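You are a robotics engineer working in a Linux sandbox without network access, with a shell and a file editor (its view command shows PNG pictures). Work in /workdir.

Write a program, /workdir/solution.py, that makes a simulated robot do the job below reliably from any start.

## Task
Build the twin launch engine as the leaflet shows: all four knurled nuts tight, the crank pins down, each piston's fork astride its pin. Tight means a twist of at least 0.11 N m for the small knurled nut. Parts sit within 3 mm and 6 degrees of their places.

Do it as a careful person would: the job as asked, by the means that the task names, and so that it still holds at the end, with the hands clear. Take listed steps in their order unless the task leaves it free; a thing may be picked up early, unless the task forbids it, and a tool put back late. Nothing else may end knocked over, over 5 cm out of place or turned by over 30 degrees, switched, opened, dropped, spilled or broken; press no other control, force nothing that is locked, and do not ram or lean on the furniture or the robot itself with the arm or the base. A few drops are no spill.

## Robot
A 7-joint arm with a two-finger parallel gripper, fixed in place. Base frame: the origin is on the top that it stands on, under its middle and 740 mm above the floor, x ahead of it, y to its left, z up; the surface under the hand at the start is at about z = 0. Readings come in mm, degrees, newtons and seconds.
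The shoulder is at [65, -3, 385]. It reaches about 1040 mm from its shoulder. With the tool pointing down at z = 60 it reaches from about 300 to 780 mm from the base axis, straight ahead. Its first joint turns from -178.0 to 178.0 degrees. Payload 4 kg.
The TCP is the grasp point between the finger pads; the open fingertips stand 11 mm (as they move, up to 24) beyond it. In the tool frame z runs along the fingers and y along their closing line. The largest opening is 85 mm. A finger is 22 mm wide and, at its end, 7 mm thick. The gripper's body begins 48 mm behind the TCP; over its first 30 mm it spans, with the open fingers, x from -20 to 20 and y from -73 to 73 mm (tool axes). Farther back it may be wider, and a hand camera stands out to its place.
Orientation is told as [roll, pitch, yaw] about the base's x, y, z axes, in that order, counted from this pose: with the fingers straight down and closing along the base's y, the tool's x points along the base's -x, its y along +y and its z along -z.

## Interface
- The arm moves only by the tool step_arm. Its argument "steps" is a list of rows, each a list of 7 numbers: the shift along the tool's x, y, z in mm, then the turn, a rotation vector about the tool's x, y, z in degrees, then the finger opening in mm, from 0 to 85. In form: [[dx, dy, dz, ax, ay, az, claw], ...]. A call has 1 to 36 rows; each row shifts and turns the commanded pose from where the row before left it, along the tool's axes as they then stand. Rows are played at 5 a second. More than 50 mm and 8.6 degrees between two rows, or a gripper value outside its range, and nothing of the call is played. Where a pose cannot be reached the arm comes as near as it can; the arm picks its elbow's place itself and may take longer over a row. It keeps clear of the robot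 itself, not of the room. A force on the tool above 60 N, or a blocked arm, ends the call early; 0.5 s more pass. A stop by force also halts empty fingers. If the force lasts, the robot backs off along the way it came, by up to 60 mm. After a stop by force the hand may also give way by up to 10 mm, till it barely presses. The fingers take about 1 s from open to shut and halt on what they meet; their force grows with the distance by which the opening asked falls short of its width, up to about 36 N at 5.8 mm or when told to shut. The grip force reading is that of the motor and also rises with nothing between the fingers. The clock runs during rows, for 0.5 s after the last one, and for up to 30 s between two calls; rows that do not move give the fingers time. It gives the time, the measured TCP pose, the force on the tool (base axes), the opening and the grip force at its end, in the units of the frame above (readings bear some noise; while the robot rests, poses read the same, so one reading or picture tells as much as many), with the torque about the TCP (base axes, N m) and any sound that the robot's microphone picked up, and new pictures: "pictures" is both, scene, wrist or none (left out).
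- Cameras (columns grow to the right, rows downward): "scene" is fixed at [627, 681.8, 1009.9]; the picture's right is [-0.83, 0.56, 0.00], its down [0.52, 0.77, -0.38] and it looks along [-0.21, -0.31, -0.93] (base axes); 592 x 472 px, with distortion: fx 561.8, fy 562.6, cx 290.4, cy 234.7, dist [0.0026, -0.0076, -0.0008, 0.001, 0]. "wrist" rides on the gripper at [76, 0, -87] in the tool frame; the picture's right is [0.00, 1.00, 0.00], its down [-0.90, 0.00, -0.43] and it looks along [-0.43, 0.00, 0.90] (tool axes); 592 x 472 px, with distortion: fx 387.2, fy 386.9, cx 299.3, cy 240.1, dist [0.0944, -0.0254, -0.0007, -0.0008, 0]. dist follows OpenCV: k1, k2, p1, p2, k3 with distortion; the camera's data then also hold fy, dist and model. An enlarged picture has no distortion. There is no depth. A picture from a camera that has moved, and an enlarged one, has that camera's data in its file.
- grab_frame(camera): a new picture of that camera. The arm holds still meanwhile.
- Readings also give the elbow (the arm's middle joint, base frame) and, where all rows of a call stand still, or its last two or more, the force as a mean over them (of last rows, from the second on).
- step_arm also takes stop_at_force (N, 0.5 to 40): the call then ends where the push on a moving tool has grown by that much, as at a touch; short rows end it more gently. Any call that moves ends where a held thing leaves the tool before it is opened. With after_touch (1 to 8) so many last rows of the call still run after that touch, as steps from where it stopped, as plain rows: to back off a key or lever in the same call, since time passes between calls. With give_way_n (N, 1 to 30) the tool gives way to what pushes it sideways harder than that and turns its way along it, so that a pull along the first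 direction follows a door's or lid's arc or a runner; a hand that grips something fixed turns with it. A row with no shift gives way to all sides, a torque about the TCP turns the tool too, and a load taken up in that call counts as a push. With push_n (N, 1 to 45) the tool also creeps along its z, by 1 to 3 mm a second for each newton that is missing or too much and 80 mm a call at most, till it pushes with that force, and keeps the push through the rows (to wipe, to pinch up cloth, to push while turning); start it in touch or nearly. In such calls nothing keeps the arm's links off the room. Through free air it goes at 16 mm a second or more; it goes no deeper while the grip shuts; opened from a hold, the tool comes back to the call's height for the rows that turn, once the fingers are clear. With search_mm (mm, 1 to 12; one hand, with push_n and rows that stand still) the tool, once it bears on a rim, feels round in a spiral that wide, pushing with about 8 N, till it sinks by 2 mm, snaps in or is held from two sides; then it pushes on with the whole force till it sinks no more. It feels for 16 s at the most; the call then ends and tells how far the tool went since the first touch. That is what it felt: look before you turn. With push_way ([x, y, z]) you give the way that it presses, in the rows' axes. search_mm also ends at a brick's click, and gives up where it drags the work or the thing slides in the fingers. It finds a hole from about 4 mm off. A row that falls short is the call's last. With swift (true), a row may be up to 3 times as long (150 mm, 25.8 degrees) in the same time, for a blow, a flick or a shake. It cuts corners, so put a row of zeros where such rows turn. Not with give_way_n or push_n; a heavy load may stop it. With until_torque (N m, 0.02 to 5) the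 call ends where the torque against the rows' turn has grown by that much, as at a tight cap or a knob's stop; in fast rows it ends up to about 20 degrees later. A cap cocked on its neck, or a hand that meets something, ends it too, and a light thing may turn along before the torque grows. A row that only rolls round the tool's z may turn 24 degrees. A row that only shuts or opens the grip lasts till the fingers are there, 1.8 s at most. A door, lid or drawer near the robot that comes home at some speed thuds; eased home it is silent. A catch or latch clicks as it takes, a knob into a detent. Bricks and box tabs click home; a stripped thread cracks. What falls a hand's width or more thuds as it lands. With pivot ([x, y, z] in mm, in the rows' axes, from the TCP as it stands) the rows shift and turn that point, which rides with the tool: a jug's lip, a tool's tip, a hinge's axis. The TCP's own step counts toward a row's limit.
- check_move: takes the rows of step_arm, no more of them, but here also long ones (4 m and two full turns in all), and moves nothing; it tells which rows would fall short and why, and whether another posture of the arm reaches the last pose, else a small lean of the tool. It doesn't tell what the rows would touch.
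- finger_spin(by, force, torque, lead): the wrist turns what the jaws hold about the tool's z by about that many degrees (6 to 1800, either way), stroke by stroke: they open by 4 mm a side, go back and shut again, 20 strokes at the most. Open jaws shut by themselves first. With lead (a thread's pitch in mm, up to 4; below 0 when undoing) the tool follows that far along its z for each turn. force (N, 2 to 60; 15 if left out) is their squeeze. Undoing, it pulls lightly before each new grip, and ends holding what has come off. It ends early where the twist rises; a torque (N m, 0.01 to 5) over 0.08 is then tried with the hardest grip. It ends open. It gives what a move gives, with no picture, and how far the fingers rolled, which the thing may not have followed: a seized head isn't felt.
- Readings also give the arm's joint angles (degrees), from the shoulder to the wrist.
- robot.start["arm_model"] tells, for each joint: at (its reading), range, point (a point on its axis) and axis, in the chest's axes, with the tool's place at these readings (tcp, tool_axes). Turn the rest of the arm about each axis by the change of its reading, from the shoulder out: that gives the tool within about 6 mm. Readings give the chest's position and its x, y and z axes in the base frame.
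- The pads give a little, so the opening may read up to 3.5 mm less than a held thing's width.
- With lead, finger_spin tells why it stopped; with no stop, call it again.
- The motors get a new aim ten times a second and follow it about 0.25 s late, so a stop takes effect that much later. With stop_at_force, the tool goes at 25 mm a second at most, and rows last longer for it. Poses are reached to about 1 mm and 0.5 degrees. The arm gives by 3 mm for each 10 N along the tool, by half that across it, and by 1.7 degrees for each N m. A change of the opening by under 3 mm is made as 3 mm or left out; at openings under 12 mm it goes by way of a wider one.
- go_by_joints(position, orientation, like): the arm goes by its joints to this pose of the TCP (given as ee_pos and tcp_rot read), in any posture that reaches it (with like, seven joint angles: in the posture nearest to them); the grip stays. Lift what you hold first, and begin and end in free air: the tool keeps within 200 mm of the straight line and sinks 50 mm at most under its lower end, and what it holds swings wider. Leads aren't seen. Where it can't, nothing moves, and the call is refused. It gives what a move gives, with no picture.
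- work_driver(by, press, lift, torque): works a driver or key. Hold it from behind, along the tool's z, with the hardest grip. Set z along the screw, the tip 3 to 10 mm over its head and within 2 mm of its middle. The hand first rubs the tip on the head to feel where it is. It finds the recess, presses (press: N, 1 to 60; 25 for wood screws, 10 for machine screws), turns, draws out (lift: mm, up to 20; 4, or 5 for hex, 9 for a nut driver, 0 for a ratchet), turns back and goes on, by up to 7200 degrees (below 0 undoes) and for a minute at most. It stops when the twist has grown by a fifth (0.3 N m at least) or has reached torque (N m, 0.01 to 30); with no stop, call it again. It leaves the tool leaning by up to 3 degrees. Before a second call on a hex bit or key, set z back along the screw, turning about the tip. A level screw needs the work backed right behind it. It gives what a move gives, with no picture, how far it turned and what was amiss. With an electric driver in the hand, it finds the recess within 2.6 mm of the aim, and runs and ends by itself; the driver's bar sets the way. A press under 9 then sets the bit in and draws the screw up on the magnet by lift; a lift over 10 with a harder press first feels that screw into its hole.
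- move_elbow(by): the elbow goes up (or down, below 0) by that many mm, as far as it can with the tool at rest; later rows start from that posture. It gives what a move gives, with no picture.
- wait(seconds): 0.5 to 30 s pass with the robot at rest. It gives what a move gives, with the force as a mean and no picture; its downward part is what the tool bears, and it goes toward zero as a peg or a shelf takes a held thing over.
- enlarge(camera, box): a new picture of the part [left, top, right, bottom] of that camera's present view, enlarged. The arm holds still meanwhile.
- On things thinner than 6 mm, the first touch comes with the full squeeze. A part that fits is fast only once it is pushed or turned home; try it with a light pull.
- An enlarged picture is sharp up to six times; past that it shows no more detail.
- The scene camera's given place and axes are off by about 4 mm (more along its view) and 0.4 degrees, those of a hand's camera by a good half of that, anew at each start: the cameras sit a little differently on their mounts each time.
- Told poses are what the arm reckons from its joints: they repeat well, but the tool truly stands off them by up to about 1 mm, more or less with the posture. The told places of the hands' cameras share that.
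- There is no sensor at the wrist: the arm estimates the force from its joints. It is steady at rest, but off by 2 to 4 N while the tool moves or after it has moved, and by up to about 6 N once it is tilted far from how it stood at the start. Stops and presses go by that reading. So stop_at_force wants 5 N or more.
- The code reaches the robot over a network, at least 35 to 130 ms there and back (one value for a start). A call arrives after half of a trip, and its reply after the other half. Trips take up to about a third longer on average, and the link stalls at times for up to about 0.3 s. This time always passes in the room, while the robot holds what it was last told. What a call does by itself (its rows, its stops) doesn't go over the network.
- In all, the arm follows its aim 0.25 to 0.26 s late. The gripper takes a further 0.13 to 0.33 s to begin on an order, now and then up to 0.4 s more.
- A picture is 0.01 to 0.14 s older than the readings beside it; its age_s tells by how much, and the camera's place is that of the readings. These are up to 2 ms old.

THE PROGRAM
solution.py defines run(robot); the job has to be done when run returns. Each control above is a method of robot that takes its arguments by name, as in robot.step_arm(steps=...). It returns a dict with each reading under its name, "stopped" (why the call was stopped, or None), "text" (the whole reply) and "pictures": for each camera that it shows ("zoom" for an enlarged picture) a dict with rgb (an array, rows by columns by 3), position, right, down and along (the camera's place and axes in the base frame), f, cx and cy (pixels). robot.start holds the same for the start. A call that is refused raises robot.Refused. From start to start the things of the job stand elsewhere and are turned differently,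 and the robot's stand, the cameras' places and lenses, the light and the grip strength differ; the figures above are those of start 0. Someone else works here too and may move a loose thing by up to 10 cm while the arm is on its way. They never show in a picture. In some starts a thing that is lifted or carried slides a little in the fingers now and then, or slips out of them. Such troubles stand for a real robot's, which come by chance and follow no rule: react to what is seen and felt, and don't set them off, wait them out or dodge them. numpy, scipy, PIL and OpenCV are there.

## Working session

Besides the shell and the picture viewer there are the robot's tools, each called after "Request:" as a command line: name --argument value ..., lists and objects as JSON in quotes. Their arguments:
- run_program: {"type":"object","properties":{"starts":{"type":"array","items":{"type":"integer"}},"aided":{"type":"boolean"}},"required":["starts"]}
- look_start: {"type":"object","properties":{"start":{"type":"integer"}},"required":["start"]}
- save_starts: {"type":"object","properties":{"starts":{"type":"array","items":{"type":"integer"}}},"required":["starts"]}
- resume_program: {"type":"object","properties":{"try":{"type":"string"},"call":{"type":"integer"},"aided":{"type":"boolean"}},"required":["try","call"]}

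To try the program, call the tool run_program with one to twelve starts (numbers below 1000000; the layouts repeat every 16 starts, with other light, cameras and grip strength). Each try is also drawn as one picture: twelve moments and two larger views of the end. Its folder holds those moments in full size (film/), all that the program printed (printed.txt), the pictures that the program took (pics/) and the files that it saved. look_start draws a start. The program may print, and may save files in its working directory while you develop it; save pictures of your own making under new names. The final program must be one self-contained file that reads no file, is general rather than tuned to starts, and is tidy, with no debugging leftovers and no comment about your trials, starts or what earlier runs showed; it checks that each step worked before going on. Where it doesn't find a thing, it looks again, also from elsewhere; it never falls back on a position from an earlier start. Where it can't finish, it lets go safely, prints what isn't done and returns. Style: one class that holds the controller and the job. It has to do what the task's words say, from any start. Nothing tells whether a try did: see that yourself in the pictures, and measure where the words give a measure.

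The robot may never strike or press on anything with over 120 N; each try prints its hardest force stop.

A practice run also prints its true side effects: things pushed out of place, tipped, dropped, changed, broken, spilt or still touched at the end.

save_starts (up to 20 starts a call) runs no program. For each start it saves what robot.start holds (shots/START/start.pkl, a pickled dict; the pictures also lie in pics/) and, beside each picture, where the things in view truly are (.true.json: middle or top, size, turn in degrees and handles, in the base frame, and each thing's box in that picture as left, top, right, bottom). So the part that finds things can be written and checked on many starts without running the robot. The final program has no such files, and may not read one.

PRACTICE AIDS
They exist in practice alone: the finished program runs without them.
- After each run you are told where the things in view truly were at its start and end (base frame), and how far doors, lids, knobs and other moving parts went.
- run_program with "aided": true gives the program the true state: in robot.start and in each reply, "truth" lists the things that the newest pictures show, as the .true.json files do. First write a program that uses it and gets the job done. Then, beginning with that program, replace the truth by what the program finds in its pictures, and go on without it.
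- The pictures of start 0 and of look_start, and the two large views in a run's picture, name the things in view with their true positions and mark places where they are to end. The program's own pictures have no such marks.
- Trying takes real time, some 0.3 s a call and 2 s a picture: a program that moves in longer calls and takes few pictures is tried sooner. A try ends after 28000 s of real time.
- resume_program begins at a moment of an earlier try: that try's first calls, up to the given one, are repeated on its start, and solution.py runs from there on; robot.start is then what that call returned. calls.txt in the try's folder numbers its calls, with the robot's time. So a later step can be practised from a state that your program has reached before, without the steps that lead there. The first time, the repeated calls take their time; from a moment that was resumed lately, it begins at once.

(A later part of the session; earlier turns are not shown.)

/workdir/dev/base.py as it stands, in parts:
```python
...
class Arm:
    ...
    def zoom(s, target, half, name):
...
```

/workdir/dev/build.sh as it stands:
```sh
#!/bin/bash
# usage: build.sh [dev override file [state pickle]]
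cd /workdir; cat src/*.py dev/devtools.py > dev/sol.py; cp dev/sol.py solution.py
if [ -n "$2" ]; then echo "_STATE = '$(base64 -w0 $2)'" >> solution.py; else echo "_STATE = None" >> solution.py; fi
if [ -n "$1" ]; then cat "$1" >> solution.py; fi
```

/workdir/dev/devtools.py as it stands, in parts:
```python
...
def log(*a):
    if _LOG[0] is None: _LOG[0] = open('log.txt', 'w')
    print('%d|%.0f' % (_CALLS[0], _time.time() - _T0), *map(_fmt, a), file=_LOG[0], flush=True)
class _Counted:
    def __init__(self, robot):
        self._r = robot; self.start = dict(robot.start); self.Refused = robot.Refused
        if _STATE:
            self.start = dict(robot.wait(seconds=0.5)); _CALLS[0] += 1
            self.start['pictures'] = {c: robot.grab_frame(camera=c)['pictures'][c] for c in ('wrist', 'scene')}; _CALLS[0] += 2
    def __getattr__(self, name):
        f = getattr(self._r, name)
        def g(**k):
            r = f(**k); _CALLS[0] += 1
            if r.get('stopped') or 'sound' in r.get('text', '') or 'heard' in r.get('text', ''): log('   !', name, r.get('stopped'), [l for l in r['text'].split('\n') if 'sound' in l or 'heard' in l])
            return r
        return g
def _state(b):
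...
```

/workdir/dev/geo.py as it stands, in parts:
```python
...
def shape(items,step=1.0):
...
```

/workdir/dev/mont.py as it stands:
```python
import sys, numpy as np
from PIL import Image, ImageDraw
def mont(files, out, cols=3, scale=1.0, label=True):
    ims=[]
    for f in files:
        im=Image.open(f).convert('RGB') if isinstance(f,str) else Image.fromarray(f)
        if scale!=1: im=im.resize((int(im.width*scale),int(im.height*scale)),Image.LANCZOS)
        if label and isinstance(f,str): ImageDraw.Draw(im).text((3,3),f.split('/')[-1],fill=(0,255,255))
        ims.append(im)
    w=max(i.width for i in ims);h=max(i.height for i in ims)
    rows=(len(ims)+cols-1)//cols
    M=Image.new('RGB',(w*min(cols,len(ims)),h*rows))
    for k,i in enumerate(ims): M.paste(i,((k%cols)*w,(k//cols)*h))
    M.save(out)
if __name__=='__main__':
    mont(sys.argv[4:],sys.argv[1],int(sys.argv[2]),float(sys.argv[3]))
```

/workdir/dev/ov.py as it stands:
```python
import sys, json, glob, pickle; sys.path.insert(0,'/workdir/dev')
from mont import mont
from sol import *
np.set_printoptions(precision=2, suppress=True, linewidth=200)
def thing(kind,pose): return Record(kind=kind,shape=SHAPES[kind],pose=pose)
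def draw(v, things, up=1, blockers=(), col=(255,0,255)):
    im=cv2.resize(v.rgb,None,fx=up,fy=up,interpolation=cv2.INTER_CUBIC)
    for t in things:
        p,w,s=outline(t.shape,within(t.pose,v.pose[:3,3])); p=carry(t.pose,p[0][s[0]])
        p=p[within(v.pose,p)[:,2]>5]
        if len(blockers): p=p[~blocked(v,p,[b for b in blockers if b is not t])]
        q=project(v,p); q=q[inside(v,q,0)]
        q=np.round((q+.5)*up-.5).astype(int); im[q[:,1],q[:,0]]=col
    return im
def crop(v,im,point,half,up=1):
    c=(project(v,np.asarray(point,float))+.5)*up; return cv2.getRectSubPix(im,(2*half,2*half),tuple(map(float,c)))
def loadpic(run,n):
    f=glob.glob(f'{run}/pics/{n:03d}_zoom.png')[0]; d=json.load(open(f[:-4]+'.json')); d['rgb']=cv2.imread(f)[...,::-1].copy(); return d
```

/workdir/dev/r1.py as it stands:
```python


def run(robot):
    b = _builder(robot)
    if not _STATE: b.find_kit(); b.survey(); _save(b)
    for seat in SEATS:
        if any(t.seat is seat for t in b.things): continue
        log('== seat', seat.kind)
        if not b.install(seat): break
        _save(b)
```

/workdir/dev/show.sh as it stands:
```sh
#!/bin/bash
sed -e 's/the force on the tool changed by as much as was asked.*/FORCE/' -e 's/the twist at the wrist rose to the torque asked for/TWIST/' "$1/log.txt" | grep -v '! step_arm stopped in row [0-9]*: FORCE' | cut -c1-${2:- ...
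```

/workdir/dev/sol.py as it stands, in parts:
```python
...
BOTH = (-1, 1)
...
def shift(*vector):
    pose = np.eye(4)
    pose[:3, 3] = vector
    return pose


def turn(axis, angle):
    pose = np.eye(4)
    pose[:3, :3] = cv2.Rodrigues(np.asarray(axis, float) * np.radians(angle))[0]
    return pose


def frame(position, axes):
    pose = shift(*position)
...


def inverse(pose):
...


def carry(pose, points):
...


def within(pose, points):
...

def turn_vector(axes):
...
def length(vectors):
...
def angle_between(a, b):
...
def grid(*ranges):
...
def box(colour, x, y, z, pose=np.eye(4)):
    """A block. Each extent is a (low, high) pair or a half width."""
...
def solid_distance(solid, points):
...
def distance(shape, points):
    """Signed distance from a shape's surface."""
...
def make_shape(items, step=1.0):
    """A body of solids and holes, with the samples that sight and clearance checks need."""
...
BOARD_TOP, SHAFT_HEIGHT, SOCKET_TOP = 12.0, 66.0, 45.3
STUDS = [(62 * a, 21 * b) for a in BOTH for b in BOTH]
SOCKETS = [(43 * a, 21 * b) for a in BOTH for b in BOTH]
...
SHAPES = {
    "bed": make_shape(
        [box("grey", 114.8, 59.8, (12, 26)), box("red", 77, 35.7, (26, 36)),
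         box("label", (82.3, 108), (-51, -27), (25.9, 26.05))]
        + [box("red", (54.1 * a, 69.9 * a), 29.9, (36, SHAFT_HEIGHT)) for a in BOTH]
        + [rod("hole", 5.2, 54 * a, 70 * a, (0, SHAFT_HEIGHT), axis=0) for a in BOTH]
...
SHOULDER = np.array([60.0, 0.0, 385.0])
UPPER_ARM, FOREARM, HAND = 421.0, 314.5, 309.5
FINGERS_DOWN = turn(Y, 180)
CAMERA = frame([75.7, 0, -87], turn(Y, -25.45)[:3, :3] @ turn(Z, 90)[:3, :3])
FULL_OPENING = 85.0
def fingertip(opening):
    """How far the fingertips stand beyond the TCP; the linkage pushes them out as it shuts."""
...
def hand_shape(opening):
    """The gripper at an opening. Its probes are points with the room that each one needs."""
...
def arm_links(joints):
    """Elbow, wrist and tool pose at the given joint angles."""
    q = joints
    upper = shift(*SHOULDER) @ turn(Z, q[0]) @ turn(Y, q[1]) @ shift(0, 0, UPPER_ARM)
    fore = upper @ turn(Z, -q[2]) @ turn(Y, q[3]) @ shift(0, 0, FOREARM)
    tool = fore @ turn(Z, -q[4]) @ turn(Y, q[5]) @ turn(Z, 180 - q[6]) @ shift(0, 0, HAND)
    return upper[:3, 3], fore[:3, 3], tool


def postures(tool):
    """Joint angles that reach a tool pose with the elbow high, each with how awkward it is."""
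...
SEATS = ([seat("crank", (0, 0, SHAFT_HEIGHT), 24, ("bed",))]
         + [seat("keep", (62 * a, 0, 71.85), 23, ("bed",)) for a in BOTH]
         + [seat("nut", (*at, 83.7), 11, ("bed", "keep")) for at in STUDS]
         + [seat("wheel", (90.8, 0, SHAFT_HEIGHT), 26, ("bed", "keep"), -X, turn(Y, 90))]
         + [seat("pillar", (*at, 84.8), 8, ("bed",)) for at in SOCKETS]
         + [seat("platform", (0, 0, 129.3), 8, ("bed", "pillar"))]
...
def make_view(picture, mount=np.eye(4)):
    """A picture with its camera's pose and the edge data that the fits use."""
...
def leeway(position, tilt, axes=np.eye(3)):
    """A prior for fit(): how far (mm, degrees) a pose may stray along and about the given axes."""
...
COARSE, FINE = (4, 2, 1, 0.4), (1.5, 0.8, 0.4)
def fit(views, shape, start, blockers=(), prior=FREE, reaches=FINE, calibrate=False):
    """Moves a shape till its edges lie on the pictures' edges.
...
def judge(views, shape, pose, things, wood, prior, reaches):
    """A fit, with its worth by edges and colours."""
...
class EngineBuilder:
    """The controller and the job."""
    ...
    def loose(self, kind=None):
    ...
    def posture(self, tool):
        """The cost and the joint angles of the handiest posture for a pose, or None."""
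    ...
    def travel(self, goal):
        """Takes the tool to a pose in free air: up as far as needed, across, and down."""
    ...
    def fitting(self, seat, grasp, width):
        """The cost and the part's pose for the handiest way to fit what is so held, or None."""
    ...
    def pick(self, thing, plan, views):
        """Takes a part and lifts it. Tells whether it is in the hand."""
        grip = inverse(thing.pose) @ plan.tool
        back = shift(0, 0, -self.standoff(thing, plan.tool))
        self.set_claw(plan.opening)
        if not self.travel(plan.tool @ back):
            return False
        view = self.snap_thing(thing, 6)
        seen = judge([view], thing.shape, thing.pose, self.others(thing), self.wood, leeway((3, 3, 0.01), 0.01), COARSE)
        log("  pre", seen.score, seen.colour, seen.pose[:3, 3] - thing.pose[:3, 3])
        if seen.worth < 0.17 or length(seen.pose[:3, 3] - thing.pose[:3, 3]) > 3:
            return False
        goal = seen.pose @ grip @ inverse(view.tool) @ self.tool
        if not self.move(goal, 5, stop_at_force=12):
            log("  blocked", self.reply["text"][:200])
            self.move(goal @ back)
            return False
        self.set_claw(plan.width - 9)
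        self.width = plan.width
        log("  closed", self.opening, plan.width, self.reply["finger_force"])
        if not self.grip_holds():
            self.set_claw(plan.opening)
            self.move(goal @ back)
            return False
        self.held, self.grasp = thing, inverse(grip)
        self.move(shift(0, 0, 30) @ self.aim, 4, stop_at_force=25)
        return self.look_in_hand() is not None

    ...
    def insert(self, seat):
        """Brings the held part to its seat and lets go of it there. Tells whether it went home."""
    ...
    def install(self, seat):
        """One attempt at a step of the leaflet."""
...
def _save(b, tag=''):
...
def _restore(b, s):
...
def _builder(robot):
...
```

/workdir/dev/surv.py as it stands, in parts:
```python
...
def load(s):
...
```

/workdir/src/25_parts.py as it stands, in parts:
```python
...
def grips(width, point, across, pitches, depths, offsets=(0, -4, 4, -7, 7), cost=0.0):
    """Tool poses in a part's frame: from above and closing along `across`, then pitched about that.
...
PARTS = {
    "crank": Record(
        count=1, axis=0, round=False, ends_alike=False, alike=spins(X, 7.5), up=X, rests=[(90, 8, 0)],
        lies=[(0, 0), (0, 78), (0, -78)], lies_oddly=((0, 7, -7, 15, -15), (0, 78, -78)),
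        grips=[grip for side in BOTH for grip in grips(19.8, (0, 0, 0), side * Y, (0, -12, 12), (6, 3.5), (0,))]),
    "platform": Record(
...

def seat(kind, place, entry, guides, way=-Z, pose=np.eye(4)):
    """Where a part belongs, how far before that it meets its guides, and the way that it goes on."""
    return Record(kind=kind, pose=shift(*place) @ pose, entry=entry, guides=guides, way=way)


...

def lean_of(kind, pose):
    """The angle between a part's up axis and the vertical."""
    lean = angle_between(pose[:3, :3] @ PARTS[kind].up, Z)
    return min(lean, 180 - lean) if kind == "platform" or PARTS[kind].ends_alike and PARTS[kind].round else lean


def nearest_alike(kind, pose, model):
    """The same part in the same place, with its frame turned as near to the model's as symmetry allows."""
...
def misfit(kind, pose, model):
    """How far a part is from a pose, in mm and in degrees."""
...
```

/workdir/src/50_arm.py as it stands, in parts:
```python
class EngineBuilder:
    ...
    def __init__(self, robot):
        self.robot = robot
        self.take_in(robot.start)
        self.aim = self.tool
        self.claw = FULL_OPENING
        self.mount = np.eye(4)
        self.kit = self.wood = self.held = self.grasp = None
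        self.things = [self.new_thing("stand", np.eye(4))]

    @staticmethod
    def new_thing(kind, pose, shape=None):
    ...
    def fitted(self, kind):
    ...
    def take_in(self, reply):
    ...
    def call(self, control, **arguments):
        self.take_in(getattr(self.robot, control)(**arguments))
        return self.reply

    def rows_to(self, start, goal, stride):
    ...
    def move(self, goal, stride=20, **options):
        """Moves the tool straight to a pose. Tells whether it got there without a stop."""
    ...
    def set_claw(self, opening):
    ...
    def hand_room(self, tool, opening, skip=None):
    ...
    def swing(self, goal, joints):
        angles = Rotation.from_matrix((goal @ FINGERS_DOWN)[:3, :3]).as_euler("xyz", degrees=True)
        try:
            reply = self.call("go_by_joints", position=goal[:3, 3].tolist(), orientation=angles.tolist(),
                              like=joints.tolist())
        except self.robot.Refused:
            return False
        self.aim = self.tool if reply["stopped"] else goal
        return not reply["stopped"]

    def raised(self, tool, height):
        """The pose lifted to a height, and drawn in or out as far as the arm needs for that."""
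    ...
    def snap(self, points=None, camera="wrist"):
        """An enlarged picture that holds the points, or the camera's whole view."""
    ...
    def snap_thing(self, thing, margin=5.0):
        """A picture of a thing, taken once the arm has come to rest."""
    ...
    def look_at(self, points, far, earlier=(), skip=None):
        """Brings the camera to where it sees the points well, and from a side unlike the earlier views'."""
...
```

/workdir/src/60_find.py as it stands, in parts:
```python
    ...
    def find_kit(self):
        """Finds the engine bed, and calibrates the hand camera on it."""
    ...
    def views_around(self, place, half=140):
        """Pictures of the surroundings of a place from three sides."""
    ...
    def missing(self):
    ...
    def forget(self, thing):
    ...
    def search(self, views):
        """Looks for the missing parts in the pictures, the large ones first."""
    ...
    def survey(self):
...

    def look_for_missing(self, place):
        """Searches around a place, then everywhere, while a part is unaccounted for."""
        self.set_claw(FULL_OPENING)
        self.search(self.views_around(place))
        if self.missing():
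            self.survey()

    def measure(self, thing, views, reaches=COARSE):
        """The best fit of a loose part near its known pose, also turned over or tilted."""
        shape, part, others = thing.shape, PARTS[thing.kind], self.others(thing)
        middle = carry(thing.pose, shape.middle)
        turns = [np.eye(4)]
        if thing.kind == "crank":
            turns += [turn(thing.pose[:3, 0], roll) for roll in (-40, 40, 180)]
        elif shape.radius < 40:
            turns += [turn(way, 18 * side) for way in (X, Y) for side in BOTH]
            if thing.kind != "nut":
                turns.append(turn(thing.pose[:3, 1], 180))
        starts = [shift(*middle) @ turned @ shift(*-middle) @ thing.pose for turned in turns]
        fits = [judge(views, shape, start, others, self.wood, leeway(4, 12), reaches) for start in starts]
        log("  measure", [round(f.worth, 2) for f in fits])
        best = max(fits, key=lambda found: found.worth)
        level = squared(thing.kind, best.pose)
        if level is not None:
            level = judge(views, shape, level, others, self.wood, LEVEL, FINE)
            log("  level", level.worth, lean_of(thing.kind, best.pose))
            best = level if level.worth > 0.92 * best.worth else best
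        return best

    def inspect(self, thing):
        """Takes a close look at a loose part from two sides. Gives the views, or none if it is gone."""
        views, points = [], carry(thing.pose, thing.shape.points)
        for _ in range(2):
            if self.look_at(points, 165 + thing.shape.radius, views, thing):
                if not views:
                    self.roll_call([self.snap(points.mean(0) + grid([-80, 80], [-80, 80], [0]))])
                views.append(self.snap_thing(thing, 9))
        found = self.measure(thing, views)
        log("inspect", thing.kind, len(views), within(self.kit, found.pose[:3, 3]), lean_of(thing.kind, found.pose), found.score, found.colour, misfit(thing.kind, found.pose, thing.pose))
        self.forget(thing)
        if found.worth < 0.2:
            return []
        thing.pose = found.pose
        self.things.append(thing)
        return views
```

```bash
cd /workdir; tail -4 runs/022_start1/calls.txt; cat runs/022_start1/printed.txt; cat > dev/fake.py <<'E'
from ov import *
import sol
sol.log=lambda *a: print(*map(sol._fmt,a))
class Fake:
    class Refused(Exception): pass
    def __init__(self, tool, joints=None, opening=85):
        self.tool=tool; self.q=postures(tool)[0][1] if joints is None else np.array(joints); self.o=opening; self.start=self.reply(); self.trace=[]
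    def reply(self):
        return {'ee_pos':self.tool[:3,3].tolist(),'tcp_rot':Rotation.from_matrix((self.tool@FINGERS_DOWN)[:3,:3]).as_euler('xyz',degrees=True).tolist(),'joint angles':list(self.q),'opening':self.o,'stopped':None,'text':'','finger_force':0}
    def step_arm(self,steps,**k):
        for r in steps: self.tool=self.tool@shift(*r[:3])@turn(np.array(r[3:6]),1)
        p=postures(self.tool)
        if p: self.q=min((q for _,q in p),key=lambda q:length(q-self.q))
        self.trace.append(('step',self.tool[:3,3].round())); return self.reply()
    def go_by_joints(self,position,orientation,like):
        self.tool=frame(position,Rotation.from_euler('xyz',orientation,degrees=True).as_matrix())@FINGERS_DOWN; self.q=np.array(like); self.trace.append(('swing',self.tool[:3,3].round(),self.q.round())); return self.reply()
    def wait(self,seconds): return self.reply()
def builder(state,tool=None,**k):
    b=EngineBuilder(Fake(shift(400,0,350)@FINGERS_DOWN if tool is None else tool,**k)); s=pickle.load(open(state,'rb')); sol._restore(b,s); b.aim=b.tool; return b
E
cat > /tmp/a.py <<'E'
import sys; sys.path.insert(0,'/workdir/dev')
from fake import *
v=make_view(loadpic('runs/022_start1',int(sorted(glob.glob('runs/022_start1/pics/*zoom.png'))[-1].split('/')[-1][:3])))
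tool=v.told@inverse(CAMERA)
b=builder('runs/022_start1/state_0051.pkl',tool,opening=20)
t=b.loose('crank')[0]; b.held=t; b.grasp=inverse(tool)@shift(0,0,30)@t.pose; b.width=19.8; b.planned=t
c=b.fitting(SEATS[0],b.grasp,19.8); print(c)
g=shift(0,0,36)@c[1]@inverse(b.grasp); print(b.joints, b.posture(g)); print(b.travel(g), b.robot.trace)
E
python /tmp/a.py
```

```text
67 121.2 s step_arm
68 122.3 s wait
69 122.3 s enlarge
70 123.8 s step_arm
(np.float64(0.23933632146980544), array([[  0.  ,  -1.  ,  -0.  , 420.56],
       [  1.  ,   0.  ,  -0.  , 325.18],
       [  0.  ,  -0.  ,   1.  ,  65.98],
       [  0.  ,   0.  ,   0.  ,   1.  ]]))
[32.14 58.53  0.   74.16  0.2  47.2  57.92] (np.float64(4.544786186700733e-06), array([42.14, 45.25, -0.  , 98.09,  0.23, 36.8 , 47.81]))
True [('step', array([561., 314., 150.])), ('swing', array([421., 325., 150.]), array([42., 42.,  0., 97.,  0., 41., 48.])), ('step', array([421., 325., 120.]))]
```

```bash
cd /workdir; python - <<'E'
p='dev/devtools.py'; s=open(p).read()
a=s.index("            r = f(**k); _CALLS[0] += 1"); b=s.index("            return r\n")
s=s[:a]+'''            try: r = f(**k)
            except self.Refused as e:
                log('   ! refused', name, str(e)[:300]); raise
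            _CALLS[0] += 1
            extra = [l for l in r.get('text', '').split('\\n') if l and not l.startswith(_USUAL)]
            if extra and name not in ('enlarge', 'grab_frame'): log('   !', name, ' | '.join(extra))
'''+s[b:]
s=s.replace("class _Counted:","_USUAL = ('time', 'ee_pos', 'tcp_rot', 'ft_', 'opening', 'finger_force', 'joint', 'elbow', 'chest', 'mean force')\nclass _Counted:")
open(p,'w').write(s)
E
dev/build.sh dev/r1.py runs/022_start1/state_0051.pkl
```

```text
(no output)
```

Request:
resume_program --try "022_start1" --call 51

```text
start 1: the program ran to its end; ended at 112 s after 22 calls; force stops 0; side effects: none; picture: runs/023_start1/film.png
truly, at the start (base frame, mm): bright twin crank middle [560.0, 326.0, 30.0], turned 90.0 degrees; brass bearing keep middle [532.0, 8.0, 18.0], turned -175.0 degrees; brass bearing keep middle [495.0, 60.0, 18.0], turned 90.0 degrees; maroon disc wheel middle [606.0, 416.0, 48.0], turned -162.0 degrees; turned pillar middle [513.0, 122.0, 61.0], turned 90.0 degrees; turned pillar middle [463.0, 122.0, 61.0], turned 90.0 degrees; turned pillar middle [513.0, 169.0, 61.0], turned 90.0 degrees; turned pillar middle [463.0, 169.0, 61.0], turned 90.0 degrees; maroon cylinder platform middle [363.0, 63.0, 24.0], turned 90.0 degrees; lagged cylinder middle [555.0, 568.0, 38.0], turned 90.0 degrees; fork-ended piston middle [370.0, 520.0, 87.0], turned 90.0 degrees; brass gland head middle [450.0, 534.0, 23.0], turned 71.0 degrees; lagged cylinder middle [364.0, 658.0, 38.0], turned -149.0 degrees; fork-ended piston middle [370.0, 610.0, 87.0], turned 90.0 degrees; brass gland head middle [533.0, 707.0, 13.0], turned 56.0 degrees; small knurled nut middle [590.0, 208.0, 18.0], turned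 87.0 degrees
truly, at the end (base frame, mm): bright twin crank middle [559.0, 326.0, 30.0], turned 90.0 degrees; brass bearing keep middle [532.0, 8.0, 18.0], turned -175.0 degrees; brass bearing keep middle [495.0, 60.0, 18.0], turned 90.0 degrees; maroon disc wheel middle [606.0, 416.0, 48.0], turned -162.0 degrees; turned pillar middle [513.0, 122.0, 61.0], turned 90.0 degrees; turned pillar middle [463.0, 122.0, 61.0], turned 90.0 degrees; turned pillar middle [513.0, 169.0, 61.0], turned 90.0 degrees; turned pillar middle [463.0, 169.0, 61.0], turned 90.0 degrees; maroon cylinder platform middle [363.0, 63.0, 24.0], turned 90.0 degrees; lagged cylinder middle [555.0, 568.0, 38.0], turned 90.0 degrees; fork-ended piston middle [370.0, 520.0, 87.0], turned 90.0 degrees; brass gland head middle [450.0, 534.0, 23.0], turned 71.0 degrees; lagged cylinder middle [364.0, 658.0, 38.0], turned -149.0 degrees; fork-ended piston middle [370.0, 610.0, 87.0], turned 90.0 degrees; brass gland head middle [533.0, 707.0, 13.0], turned 56.0 degrees; small knurled nut middle [590.0, 208.0, 18.0], turned 87.0 degrees
```

```bash
cd /workdir; R=$(ls -d runs/*/ | tail -1); dev/show.sh $R 220| grep -v -e measure -e found -e level
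```

```text
54|20 == seat crank
62|26 inspect crank 2 [-11.81 -140.1 34.0] 89.97 0.55 0.83 (0.56 0.18)
62|26 plan (0.66 True 19.80 31.80 0.15)
67|28   pre 0.54 0.76 [0.17 0.29 -0.00]
69|30   closed 20.20 19.80 23.40
72|32   hand 20.20 0.56 0.87 [-0.05 0.07 -0.33] [0.07 -0.21 0.02]
```

```bash
cd /workdir; tail -3 runs/023_start1/calls.txt; cat > dev/r2.py <<'E'


def run(robot):
    b = _builder(robot)
    for name in ('move', 'swing', 'travel', 'fitting', 'swing_is_clear'):
        def wrap(f, name=name):
            def g(*a, **k):
                r = f(*a, **k); log(name, r if isinstance(r, (bool, np.bool_)) or r is None else 'x'); return r
            return g
        setattr(b, name, wrap(getattr(b, name)))
    b.install(SEATS[0]); log(b.reply['text'])
E
dev/build.sh dev/r2.py runs/022_start1/state_0051.pkl
```

```text
71 110.1 s wait
72 110.2 s enlarge
73 111.5 s step_arm
```

Request:
resume_program --try "022_start1" --call 51

```text
start 1: the program ran to its end; ended at 129 s after 39 calls; force stops 0; side effects: none; picture: runs/024_start1/film.png
truly, at the start (base frame, mm): bright twin crank middle [560.0, 326.0, 30.0], turned 90.0 degrees; brass bearing keep middle [532.0, 8.0, 18.0], turned -175.0 degrees; brass bearing keep middle [495.0, 60.0, 18.0], turned 90.0 degrees; maroon disc wheel middle [606.0, 416.0, 48.0], turned -162.0 degrees; turned pillar middle [513.0, 122.0, 61.0], turned 90.0 degrees; turned pillar middle [463.0, 122.0, 61.0], turned 90.0 degrees; turned pillar middle [513.0, 169.0, 61.0], turned 90.0 degrees; turned pillar middle [463.0, 169.0, 61.0], turned 90.0 degrees; maroon cylinder platform middle [363.0, 63.0, 24.0], turned 90.0 degrees; lagged cylinder middle [555.0, 568.0, 38.0], turned 90.0 degrees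; fork-ended piston middle [370.0, 520.0, 87.0], turned 90.0 degrees; brass gland head middle [450.0, 534.0, 23.0], turned 71.0 degrees; lagged cylinder middle [364.0, 658.0, 38.0], turned -149.0 degrees; fork-ended piston middle [370.0, 610.0, 87.0], turned 90.0 degrees; brass gland head middle [533.0, 707.0, 13.0], turned 56.0 degrees; small knurled nut middle [590.0, 208.0, 18.0], turned 87.0 degrees
truly, at the end (base frame, mm): bright twin crank middle [420.0, 338.0, 62.0], turned 90.0 degrees; brass bearing keep middle [532.0, 8.0, 18.0], turned -175.0 degrees; brass bearing keep middle [495.0, 60.0, 18.0], turned 90.0 degrees; maroon disc wheel middle [606.0, 416.0, 48.0], turned -162.0 degrees; turned pillar middle [513.0, 122.0, 61.0], turned 90.0 degrees; turned pillar middle [463.0, 122.0, 61.0], turned 90.0 degrees; turned pillar middle [513.0, 169.0, 61.0], turned 90.0 degrees; turned pillar middle [463.0, 169.0, 61.0], turned 90.0 degrees; maroon cylinder platform middle [363.0, 63.0, 24.0], turned 90.0 degrees; lagged cylinder middle [555.0, 568.0, 38.0], turned 90.0 degrees; fork-ended piston middle [370.0, 520.0, 87.0], turned 90.0 degrees; brass gland head middle [450.0, 534.0, 23.0], turned 71.0 degrees; lagged cylinder middle [364.0, 658.0, 38.0], turned -149.0 degrees; fork-ended piston middle [370.0, 610.0, 87.0], turned 90.0 degrees; brass gland head middle [533.0, 707.0, 13.0], turned 56.0 degrees; small knurled nut middle [590.0, 208.0, 18.0], turned 87.0 degrees
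```

```bash
cd /workdir; R=$(ls -d runs/*/ | tail -1); dev/show.sh $R 220| tail -32
```

```text
72|13 swing_is_clear False
72|13 swing_is_clear False
72|13 swing_is_clear True
73|14 move True
74|14 swing True
75|15 move True
75|15 travel True
77|16   hand 20.20 0.62 0.69 [0.14 0.01 -0.16] [0.04 0.12 -0.01]
78|16   guide 0.61 828.81 [0.15 -0.19 -0.32]
79|17 move True
81|18   hand 20.20 0.63 0.71 [0.02 -0.00 -0.02] [0.00 0.03 0.00]
82|18   guide 0.59 814.81 [0.36 -0.22 -0.18]
83|19 move True
84|19 move True
84|19   entered [-0.09 0.18 -19.34] (0.60 0.40 -2.40) None
85|20 move True
86|22 move False
86|22   home crank 0.14 [-0.19 0.02 -0.14] (-0.90 -0.40 -0.70) stopped in row 8: FORCE
88|23 move True
90|24   sits 0.58 0.58 [-0.03 -0.18 -0.21] (0.35 0.54)
90|24 time: 129.2
ee_pos: [419.8, 324.9, 112.1]
tcp_rot: [0.2, 0.4, -89.9]
ft_force: [0.1, -1.4, -1.1]
mean force: [0.02, -1.41, -1.03]
ft_torque: [0.34, -0.01, -0.01]
opening: 33.8
finger_force: 0.0
joint angles: [42.0, 45.7, 0.3, 99.0, -0.7, 34.9, 48.9]
elbow: [287.9, 198.1, 678.2]
chest position: [0.1, -0.1, 384.7]
chest axes: [[1.0, 0.0, 0.0], [0.0, 1.0, 0.0], [0.0, 0.0, 1.0]]
```

```bash
cd /workdir; tail -12 runs/023_start1/log.txt | cut -c1-330
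```

```text
54|20 == seat crank
62|26   measure (0.55 0.51 0.49 0.46)
62|26 inspect crank 2 [-11.81 -140.1 34.0] 89.97 0.55 0.83 (0.56 0.18)
62|26 plan (0.66 True 19.80 31.80 0.15)
67|28   pre 0.54 0.76 [0.17 0.29 -0.00]
69|30   closed 20.20 19.80 23.40
72|32   hand 20.20 0.56 0.87 [-0.05 0.07 -0.33] [0.07 -0.21 0.02]
73|33    ! step_arm stopped in row 4: the held thing left the tool; the commanded pose is now the measured one
```

```bash
cd /workdir; ls runs/023_start1/film; python - <<'E'
import sys,glob; sys.path.insert(0,'dev')
from mont import mont
from PIL import Image
import numpy as np
fs=sorted(glob.glob('runs/023_start1/film/*'))
print([(f,Image.open(f).size) for f in fs][-4:])
mont(fs[-4:]+sorted(glob.glob('runs/023_start1/pics/*zoom.png'))[-2:],'/tmp/m.png',3,0.8)
E
```

```text
00_0s.png
01_6s.png
02_29s.png
03_34s.png
04_50s.png
05_55s.png
06_71s.png
07_78s.png
08_85s.png
09_94s.png
10_107s.png
11_112s.png
[('runs/023_start1/film/08_85s.png', (640, 400)), ('runs/023_start1/film/09_94s.png', (640, 400)), ('runs/023_start1/film/10_107s.png', (640, 400)), ('runs/023_start1/film/11_112s.png', (640, 400))]
```

View /tmp/m.png

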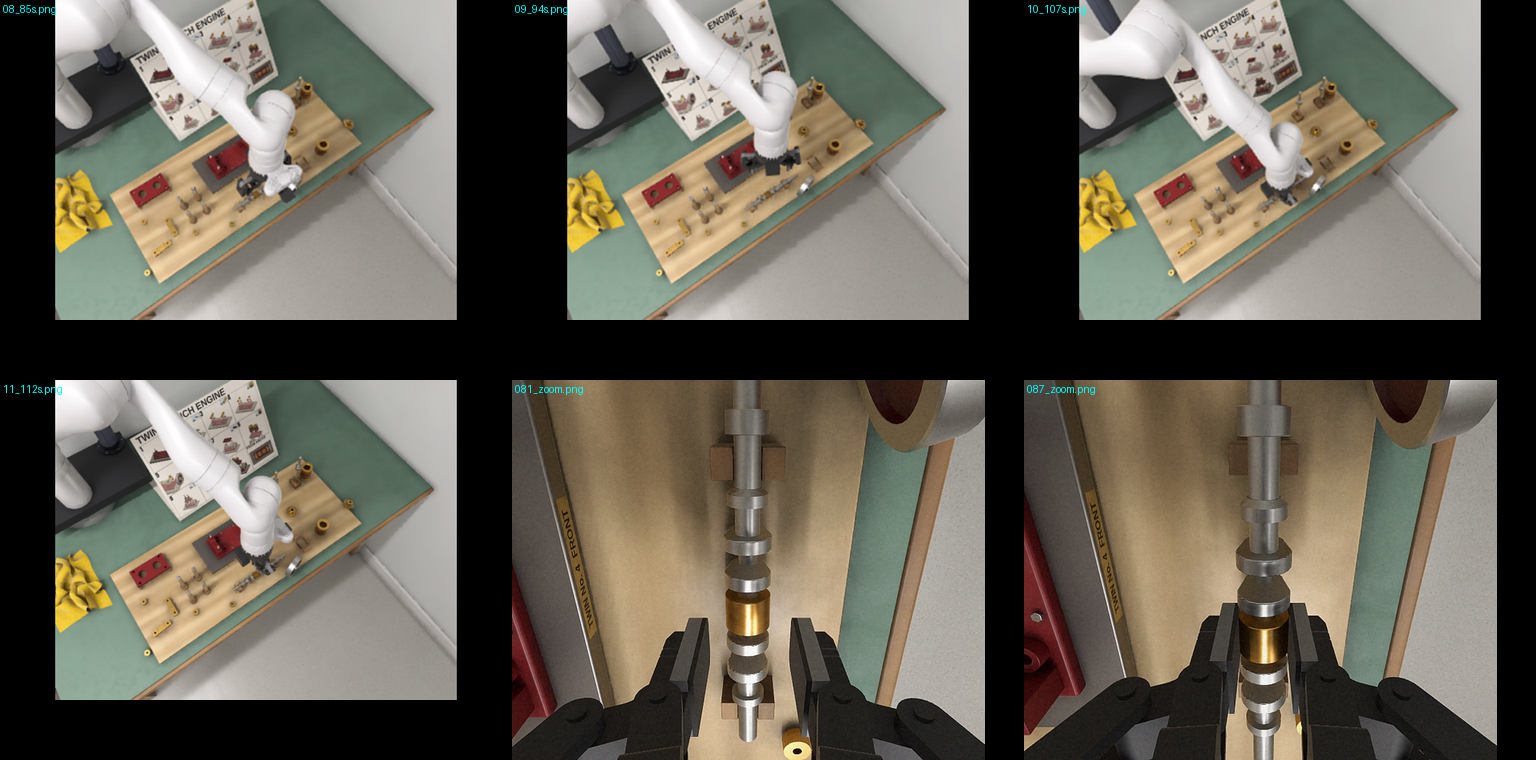

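```bash
cd /workdir
cat > dev/show.sh <<'E'
#!/bin/bash
sed -e 's/the force on the tool changed by as much as was asked.*/FORCE/' -e 's/the twist at the wrist rose to the torque asked for/TWIST/' "$1/log.txt" | grep -v -e '! step_arm stopped in row [0-9]*: FORCE' -e '   measure (' -e '   level ' | cut -c1-${2:-170}
E
python - <<'E'
p='src/50_arm.py'; s=open(p).read()
s=s.replace('''        self.kit = self.wood = self.held = self.grasp = None
''','''        self.kit = self.wood = self.held = self.grasp = self.width = None
''')
s=s.replace('''        self.take_in(getattr(self.robot, control)(**arguments))
        return self.reply
''','''        """Calls a control of the robot. Losing the held part interrupts whatever was going on."""
        self.take_in(getattr(self.robot, control)(**arguments))
        if self.reply["stopped"]:
            self.aim = self.tool
        if self.held:
            self.held.pose = self.tool @ self.grasp
            if "left the tool" in self.reply["text"] or not self.grip_holds():
                thing, self.held = self.held, None
                self.forget(thing)
                self.last_seen = thing.pose[:3, 3]
                raise InterruptedError(f"the {thing.kind} slipped out of the fingers")
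        return self.reply

    def grip_holds(self):
        return -4.5 < self.opening - self.width < 3
''')
s=s.replace('''        self.things = [self.new_thing("stand", np.eye(4))]
''','''        self.things = [self.new_thing("stand", np.eye(4))]
        self.last_seen = None
''')
s=s.replace('''        self.aim = self.tool if reply["stopped"] else goal
        return not reply["stopped"]
''','''        if not reply["stopped"]:
            self.aim = goal
        return not reply["stopped"]
''')
open(p,'w').write(s)

p='src/25_parts.py'; s=open(p).read()
s=s.replace('''        grips=[grip for side in BOTH for grip in grips(19.8, (0, 0, 0), side * Y, (0, -12, 12), (6, 3.5), (0,))]),''',
'''        grips=[grip for side in BOTH for width, x, depths, cost in ((19.8, 0, (6, 3.5), 0), (10, 93, (4,), 3), (10, -66, (4,), 3))
               for grip in grips(width, (x, 0, 0), side * Y, (0, -12, 12), depths, (0,), cost)]),''')
a=s.index('def seat('); b=s.index('def lean_of')
s=s[:a]+'''def seat(kind, place, entries, guides, way=-Z, pose=np.eye(4), proud=0.0):
    """Where a part belongs, how far before that it meets its guides, and the way that it goes on.

    Pushed on, it stays proud of its place by so much.
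    """
    return Record(kind=kind, pose=shift(*place) @ pose, entries=entries, guides=guides, way=way, proud=proud)


SEATS = ([seat("crank", (0, 0, SHAFT_HEIGHT), [24], ("bed",))]
         + [seat("keep", (62 * a, 0, 71.85), [23], ("bed",)) for a in BOTH]
         + [seat("nut", (*at, 83.7), [11], ("bed", "keep"), proud=5.5) for at in STUDS]
         + [seat("wheel", (90.8, 0, SHAFT_HEIGHT), [28], ("bed", "keep"), -X, turn(Y, 90))]
         + [seat("pillar", (*at, 84.8), [8], ("bed",)) for at in SOCKETS]
         + [seat("platform", (0, 0, 129.3), [8], ("bed", "pillar"))]
         + [seat("cylinder", (24 * a, 0, 127.3), [7], ("platform",)) for a in BOTH]
         + [seat("piston", (24 * a, 0, 48), [131, 43], ("platform", "cylinder")) for a in BOTH]
         + [seat("head", (24 * a, 0, 172.3), [25], ("platform", "cylinder")) for a in BOTH])


'''+s[b:]
open(p,'w').write(s)
E
cat > src/70_job.py <<'E'

    # ------------------------------------------------------------ planning grips

    def standoff(self, thing, tool):
        """How far the tool backs off along itself till its fingertips are clear of a part."""
        return fingertip(20) + 12 - within(tool, carry(thing.pose, thing.shape.edges))[:, 2].min()

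    def rate_pick(self, thing, tool, width):
        """The cost and the opening for taking a part at a tool pose, or None."""
        closed = hand_shape(round(width))
        least = self.hand_room(tool, width, thing)
        if least < 0.6 or distance(thing.shape, within(thing.pose, carry(tool, closed.probes))).min() < -0.9:
            return None
        reached = self.posture(tool)
        back = self.standoff(thing, tool)
        if not reached or not postures(tool @ shift(0, 0, -back)) or not postures(shift(0, 0, 25) @ tool):
            return None
        options = []
        for spare in (12, 7, 4):
            opening = min(width + spare, FULL_OPENING)
            room = least
            for step in np.linspace(0, back, 2 + int(back / 12)):
                if room > 0.5:
                    room = min(room, self.hand_room(tool @ shift(0, 0, -step), opening))
            if room > 0.5:
                options.append((reached[0] + 2.5 / room, opening))
                if room > min(least, spare / 2) - 1:
                    break
        return min(options, default=None)

    def fitting(self, thing, seat, grasp, width):
        """The cost and the part's pose for the handiest way to fit what is so held, or None."""
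        options = []
        back = -self.kit[:3, :3] @ seat.way * (seat.entries[0] + 12)
        poses = self.kit @ seat.pose @ PARTS[seat.kind].alike
        tools = shift(0, 0, seat.proud) @ poses @ inverse(grasp)
        tilts = np.degrees(np.arccos(np.clip(-tools[:, 2, 2], -1, 1)))
        for number in np.flatnonzero(tilts < min(tilts.min() + 5, 95)):
            tool = tools[number]
            reached = self.posture(tool)
            if reached and postures(shift(*back) @ tool):
                room = self.hand_room(tool, min(width + 6, FULL_OPENING), thing)
                for clear in (shift(*back / 2) @ tool, shift(*back) @ tool, tool @ shift(0, 0, -20)):
                    if room > 0.5:
                        room = min(room, self.hand_room(clear, width + 3, thing))
                if room > 0.5:
                    options.append((reached[0] + tilts[number] / 25 + 1.5 / room + abs(reached[1][6]) / 200,
                                    poses[number]))
        return min(options, key=lambda option: option[0], default=None)

    def restings(self, kind, grasp, width):
        """Ways to set down what is so held: costs, and tool poses over the origin of a level top."""
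        hand, options = hand_shape(round(min(width + 6, FULL_OPENING))), []
        for tool in [FINGERS_DOWN @ turn(Y, tilt) for tilt in range(-65, 66, 5)]:
            points = carry(tool @ grasp, SHAPES[kind].edges)
            tool = shift(*-points.mean(0)[:2], -points[:, 2].min()) @ tool
            drop = max(0, 1.2 - (carry(tool, hand.probes)[:, 2] - hand.room).min())
            lean = lean_of(kind, tool @ grasp)
            options += [(cost + 1.5 * abs(lean - wanted) / spare + drop / 2 + angle_between(tool[:3, 2], -Z) / 60,
                         shift(0, 0, drop) @ tool)
                        for wanted, spare, cost in PARTS[kind].rests if abs(lean - wanted) <= spare and drop < 4]
        return sorted(options, key=lambda option: option[0])

    def plan(self, thing, seat):
        """The best grip on a part: one that can fit it, or else one that can set it down more handily."""
        part = PARTS[thing.kind]
        tools = thing.pose @ part.alike[:, None] @ np.array([grip.pose for grip in part.grips])
        tilts = np.degrees(np.arccos(np.clip(-tools[..., 2, 2], -1, 1)))
        spans = length(tools[..., :3, 3] - HAND * tools[..., :3, 2] - SHOULDER)
        priors = tilts / 30 + 3 * np.abs(tools[..., 2, 1]) + [grip.cost for grip in part.grips]
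        priors[(tilts > 68) | (spans > UPPER_ARM + FOREARM - 4)] = np.inf
        for direct in (True, False):
            sequels, found = {}, []
            for alike, number in zip(*np.unravel_index(np.argsort(priors, axis=None), priors.shape)):
                prior, grip, tool = priors[alike, number], part.grips[number], tools[alike, number]
                if prior > min([plan.cost - 1 for plan in found] + [20]) or len(found) > 40:
                    break
                if sequels.get(number, True) is None:
                    continue
                rated = self.rate_pick(thing, tool, grip.width)
                if rated and number not in sequels:
                    grasp = inverse(grip.pose)
                    sequels[number] = (self.fitting(thing, seat, grasp, grip.width) if direct else
                                       next(iter(self.restings(thing.kind, grasp, grip.width)), None))
                if rated and sequels[number]:
                    found.append(Record(cost=prior + rated[0] + sequels[number][0], tool=tool, width=grip.width,
                                        opening=rated[1], direct=direct))
            if found:
                return min(found, key=lambda plan: plan.cost)
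        return None

    # ------------------------------------------------------------ taking and letting go

    def reach(self, goal):
        if not self.travel(goal):
            raise InterruptedError("the arm found no free way")

    def grip(self, thing, tool, width, opening):
        """Shuts the fingers on a part, at a tool pose that a last look corrects."""
        grip = inverse(thing.pose) @ tool
        back = shift(0, 0, -self.standoff(thing, tool))
        self.set_claw(opening)
        self.reach(tool @ back)
        view = self.snap_thing(thing, 6)
        seen = judge([view], thing.shape, thing.pose, self.others(thing), self.wood, leeway((3, 3, 0.01), 0.01), COARSE)
        log("  pre", seen.score, seen.colour, seen.pose[:3, 3] - thing.pose[:3, 3])
        if seen.worth < 0.17 or length(seen.pose[:3, 3] - thing.pose[:3, 3]) > 3:
            raise InterruptedError(f"the {thing.kind} is no longer where it was")
        goal = seen.pose @ grip @ inverse(view.tool) @ self.tool
        if self.move(goal, 5, stop_at_force=12):
            self.set_claw(width - 9)
            self.width = width
            log("  closed", self.opening, width, self.reply["finger_force"])
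            if self.grip_holds():
                self.held, self.grasp = thing, inverse(grip)
                return
            self.set_claw(opening)
        self.move(goal @ back)
        raise InterruptedError(f"the fingers did not get hold of the {thing.kind}")

    def lift(self):
        """Lifts the held part clear of the holder or the place that it stood in."""
        thing = self.held
        stowed = self.room(carry(shift(0, 0, 12) @ thing.pose, thing.shape.points)).min() < 2
        if not self.move(shift(0, 0, 22 + 10 * stowed) @ self.aim, 3, stop_at_force=25):
            raise InterruptedError(f"the {thing.kind} is caught on something")
        self.look_in_hand()

    def look_in_hand(self):
        """Measures how the held part sits in the fingers, and gives the view."""
        thing = self.held
        view = self.snap_thing(thing)
        pads = leeway((3, 0.3, 3), (0.6, 8, 0.6), view.tool[:3, :3])
        found = judge([view], thing.shape, view.tool @ self.grasp, self.others(thing), self.wood, pads, COARSE)
        grasp = inverse(view.tool) @ found.pose
        log("  hand", self.opening, found.score, found.colour, grasp[:3, 3] - self.grasp[:3, 3], turn_vector(grasp[:3, :3] @ self.grasp[:3, :3].T))
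        if found.worth > 0.15:
            self.grasp = grasp
        thing.pose = view.tool @ self.grasp
        return view

    def let_go(self):
        """Opens the fingers and backs away from the part."""
        thing, self.held = self.held, None
        thing.pose = self.tool @ self.grasp
        spare = next((s for s in (14, 10) if self.hand_room(self.tool, min(self.width + s, FULL_OPENING), thing) > 1), 6)
        self.set_claw(self.width + spare)
        self.move(self.aim @ shift(0, 0, -self.standoff(thing, self.aim)), 8)

    def parking(self):
        """A tool pose for setting the held part down on a free piece of the board, or None."""
        thing, radius = self.held, self.held.shape.radius
        places = carry(self.kit, grid(np.arange(-340, 341, 15), np.arange(-160, 91, 15), [BOARD_TOP]))
        edge = -solid_distance(box("", 370, (-190, 120), 500), within(self.kit, places))
        free = np.min([edge] + [distance(t.shape, within(t.pose, places + height * Z))
                                for t in self.others(thing) if t.kind != "board" for height in (5, 40)], 0)
        costs = (60 / np.maximum(free - 0.8 * radius, 1) + np.abs(length(places[:, :2] - SHOULDER[:2]) - 480) / 150
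                 + length(places - self.tool[:3, 3]) / 600)
        restings = self.restings(thing.kind, self.grasp, self.width)[:3]
        options = [(costs[place] + cost, shift(*places[place]) @ turn(Z, yaw) @ resting)
                   for place in np.argsort(costs)[:60:3] for cost, resting in restings for yaw in range(0, 360, 30)]
        rated = []
        for cost, tool in sorted(options, key=lambda option: option[0]):
            reached = self.posture(tool)
            if (reached and self.room(carry(tool @ self.grasp, thing.shape.points) + 4 * Z).min() > 3
                    and min(self.hand_room(tool @ shift(0, 0, -back), min(self.width + 8, FULL_OPENING)) for back in (0, 20, 40)) > 0.5):
                rated.append((cost + reached[0], tool))
            if len(rated) > 12:
                break
        return min(rated, key=lambda option: option[0], default=(0, None))[1]

    def set_down(self):
        """Puts the held part on a free piece of the board."""
        tool, before, edges = self.parking(), self.grasp, self.held.shape.edges
        log("  park", tool is not None and within(self.kit, tool[:3, 3]), tool is not None and lean_of(self.held.kind, tool @ self.grasp))
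        if tool is None:
            raise InterruptedError(f"there is no room to set the {self.held.kind} down")
        self.reach(shift(0, 0, 25) @ tool)
        self.look_in_hand()
        sunk = carry(tool @ before, edges)[:, 2].min() - carry(tool @ self.grasp, edges)[:, 2].min()
        if self.move(shift(0, 0, sunk + 4) @ tool, 6, stop_at_force=8):
            self.move(shift(0, 0, sunk) @ tool, 1, stop_at_force=6)
        self.let_go()

    # ------------------------------------------------------------ fitting

    def guide_offset(self, seat):
        """How the engine's parts that guide a part to its seat stand off their known places."""
        guides = [thing for kind in seat.guides for thing in self.fitted(kind)]
        solids = [Record(**{**vars(solid), "pose": inverse(self.kit) @ thing.pose @ solid.pose})
                  for thing in guides for solid in thing.shape.solids + thing.shape.holes]
        mouth = self.kit @ shift(*seat.pose[:3, 3])
        if seat.kind in ("pillar", "piston"):
            mouth[2, 3] = SOCKET_TOP + 10 if seat.kind == "pillar" else 175
        view = self.snap(carry(mouth, grid([-55, 55], [-45, 45], [-25, 0])))
        others = [thing for thing in self.things if not any(thing is guide for guide in guides)]
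        found = fit([view], make_shape(solids, 1.3), self.kit, others, leeway(0.7, 0.01))
        log("  guide", found.score, found.extent, within(self.kit, found.pose[:3, 3]))
        return found.pose[:3, 3] - self.kit[:3, 3] if found.score > 0.25 else np.zeros(3)

    def line_up(self, seat, pose):
        """The tool pose that puts the held part on its seat, going by what the camera sees of both."""
        self.look_in_hand()
        pose = shift(*self.guide_offset(seat)) @ pose
        if PARTS[seat.kind].round:
            pose = nearest_alike(seat.kind, pose, self.held.pose)
        elif seat.kind == "crank":
            _, y, z = self.held.pose[:3, 2] @ pose[:3, :3]
            pose = pose @ turn(X, np.degrees(np.arctan2(-y, z)))
        return pose @ inverse(self.held.pose) @ self.tool

    def push(self, goal, way, depth, stride):
        """Pushes the held part on till it is depth before its place. Tells how far before that it stopped."""
        for force in (7, 12):
            if self.move(shift(*-way * depth) @ goal, stride, stop_at_force=force):
                break
            log("  stop", within(goal, self.tool[:3, 3]), self.reply["ft_force"])
            if (goal[:3, 3] - self.tool[:3, 3]) @ way < max(depth, 0) + 1:
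                break
        return (goal[:3, 3] - self.tool[:3, 3]) @ way - depth

    def insert(self, seat):
        """Brings the held part to its seat and pushes it home."""
        chosen = self.fitting(self.held, seat, self.grasp, self.width)
        if chosen is None:
            raise InterruptedError(f"the {seat.kind} cannot be fitted as it is held")
        way = self.kit[:3, :3] @ seat.way
        self.reach(shift(*-way * (seat.entries[0] + 12)) @ chosen[1] @ inverse(self.grasp))
        goal = self.line_up(seat, chosen[1])
        for entry in seat.entries:
            self.push(goal, way, entry + 3, 4)
            goal = self.line_up(seat, chosen[1])
            self.move(shift(*-way * (entry + 2)) @ goal)
            self.push(goal, way, max(entry - 5, seat.proud + 2), 1.2)
        self.push(goal, way, seat.proud + 2, 2.5)
        short = self.push(shift(*-way * seat.proud) @ goal, way, -2.5, 1) - 2.5
        log("  home", seat.kind, short, within(goal, self.tool[:3, 3]), self.reply["ft_force"])
        if short > 2:
            _save(self, "stuck")
            raise RuntimeError("stuck")

    def sits(self, thing, seat):
        """Measures a part on its seat, relative to what guides it."""
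        view = self.snap_thing(thing)
        found = judge([view], thing.shape, thing.pose, self.others(thing), self.wood, leeway(2, 3), COARSE)
        thing.pose = shift(*-self.guide_offset(seat)) @ found.pose
        log("  sits", found.score, found.colour, within(self.kit, thing.pose[:3, 3]) - seat.pose[:3, 3], misfit(seat.kind, thing.pose, self.kit @ seat.pose))

    def screw(self, nut, seat):
        """Runs a nut down its stud and tightens it till the fingers slip on its knurl."""
        place = self.kit @ seat.pose
        stroke = ([[0, 0, 0, 0, 0, 0, 0]] + [[0, 0, 0.05, 0, 0, 24, 0]] * 8
                  + [[0, 0, 0, 0, 0, 0, 25]] + [[0, 0, 0, 0, 0, -24, 25]] * 8)
        self.claw, seated = 25.0, 0
        for _ in range(14):
            self.call("step_arm", steps=stroke * 2)
            self.aim = self.aim @ shift(0, 0, 0.8)
            nut.pose = self.tool @ self.grasp
            view = self.snap_thing(nut, 8)
            found = judge([view], nut.shape, nut.pose, self.others(nut), self.wood, leeway(2, 2), COARSE)
            height = found.pose[2, 3] - place[2, 3] - self.guide_offset(seat)[2]
            log("  nut", found.score, height, within(view.tool @ self.grasp, found.pose[:3, 3]), self.reply["ft_force"])
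            seated += height < 0.7
            if seated == 3:
                break
            self.move(shift(*found.pose[:3, 3] - (view.tool @ self.grasp)[:3, 3]) @ self.aim)
        self.call("finger_spin", by=90, lead=0.8, torque=0.12)
        self.aim = self.tool

    # ------------------------------------------------------------ the job

    def install(self, seat):
        """One attempt at a step of the leaflet."""
        thing = min(self.loose(seat.kind), key=lambda t: (t.failures, length(t.pose[:3, 3] - self.kit[:3, 3])))
        thing.failures += 1
        self.set_claw(FULL_OPENING)
        self.inspect(thing)
        plan = self.plan(thing, seat)
        log("plan", plan and (plan.cost, plan.direct, plan.width, plan.opening, angle_between(plan.tool[:3, 2], -Z)))
        if plan is None:
            raise InterruptedError(f"the {thing.kind} cannot be gripped where it lies")
        self.grip(thing, plan.tool, plan.width, plan.opening)
        self.lift()
        if not plan.direct:
            thing.failures = 0
            return self.set_down()
        self.insert(seat)
        if seat.kind == "nut":
            self.held = None
            self.screw(thing, seat)
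            self.held = thing
        self.let_go()
        self.sits(thing, seat)
        thing.seat = seat
        if seat.kind != "crank":
            thing.pose = self.kit @ seat.pose

    def attempt(self, seat):
        try:
            if self.held:
                self.set_down()
            if not self.loose(seat.kind) or self.last_seen is not None:
                self.look_for_missing()
            if self.loose(seat.kind):
                self.install(seat)
        except InterruptedError as trouble:
            log("TROUBLE", trouble)

    def filled(self, seat):
        return any(thing.seat is seat for thing in self.things)

    def build(self):
        self.find_kit()
        self.survey()
        for seat in SEATS:
            for _ in range(8):
                if not self.filled(seat):
                    self.attempt(seat)


def run(robot):
    EngineBuilder(robot).build()
E
python - <<'E'
p='/workdir/src/60_find.py'; s=open(p).read()
a=s.index('    def look_for_missing'); b=s.index('    def measure(')
s=s[:a]+'''    def look_for_missing(self):
        """Searches around where a part was last seen, then everywhere, while one is unaccounted for."""
        place, self.last_seen = self.last_seen, None
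        self.move(self.raised(self.aim, self.aim[2, 3] + 30))
        self.set_claw(FULL_OPENING)
        if place is not None:
            self.search(self.views_around(place))
        if self.missing():
            self.survey()

'''+s[b:]
a=s.index('    def inspect(')
s=s[:a]+'''    def inspect(self, thing):
        """Measures a loose part by a close look from two sides."""
        views, points = [], carry(thing.pose, thing.shape.points)
        for _ in range(2):
            if self.look_at(points, 165 + thing.shape.radius, views, thing):
                views.append(self.snap_thing(thing, 9))
        found = self.measure(thing, views)
        log("inspect", thing.kind, len(views), within(self.kit, found.pose[:3, 3]), lean_of(thing.kind, found.pose), found.score, found.colour, misfit(thing.kind, found.pose, thing.pose))
        if found.worth < 0.2:
            self.forget(thing)
            self.last_seen = thing.pose[:3, 3]
            raise InterruptedError(f"the {thing.kind} is no longer where it was")
        thing.pose = found.pose
'''
open(p,'w').write(s)
E
cat > dev/r1.py <<'E'


def run(robot):
    b = _builder(robot)
    if not _STATE: b.find_kit(); b.survey(); _save(b)
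    for seat in SEATS:
        for k in range(4):
            if b.filled(seat): break
            log('== seat', seat.kind, seat.pose[:3, 3]); b.attempt(seat); _save(b)
        if not b.filled(seat): break
E
dev/build.sh dev/r1.py
```

```text
(no output)
```

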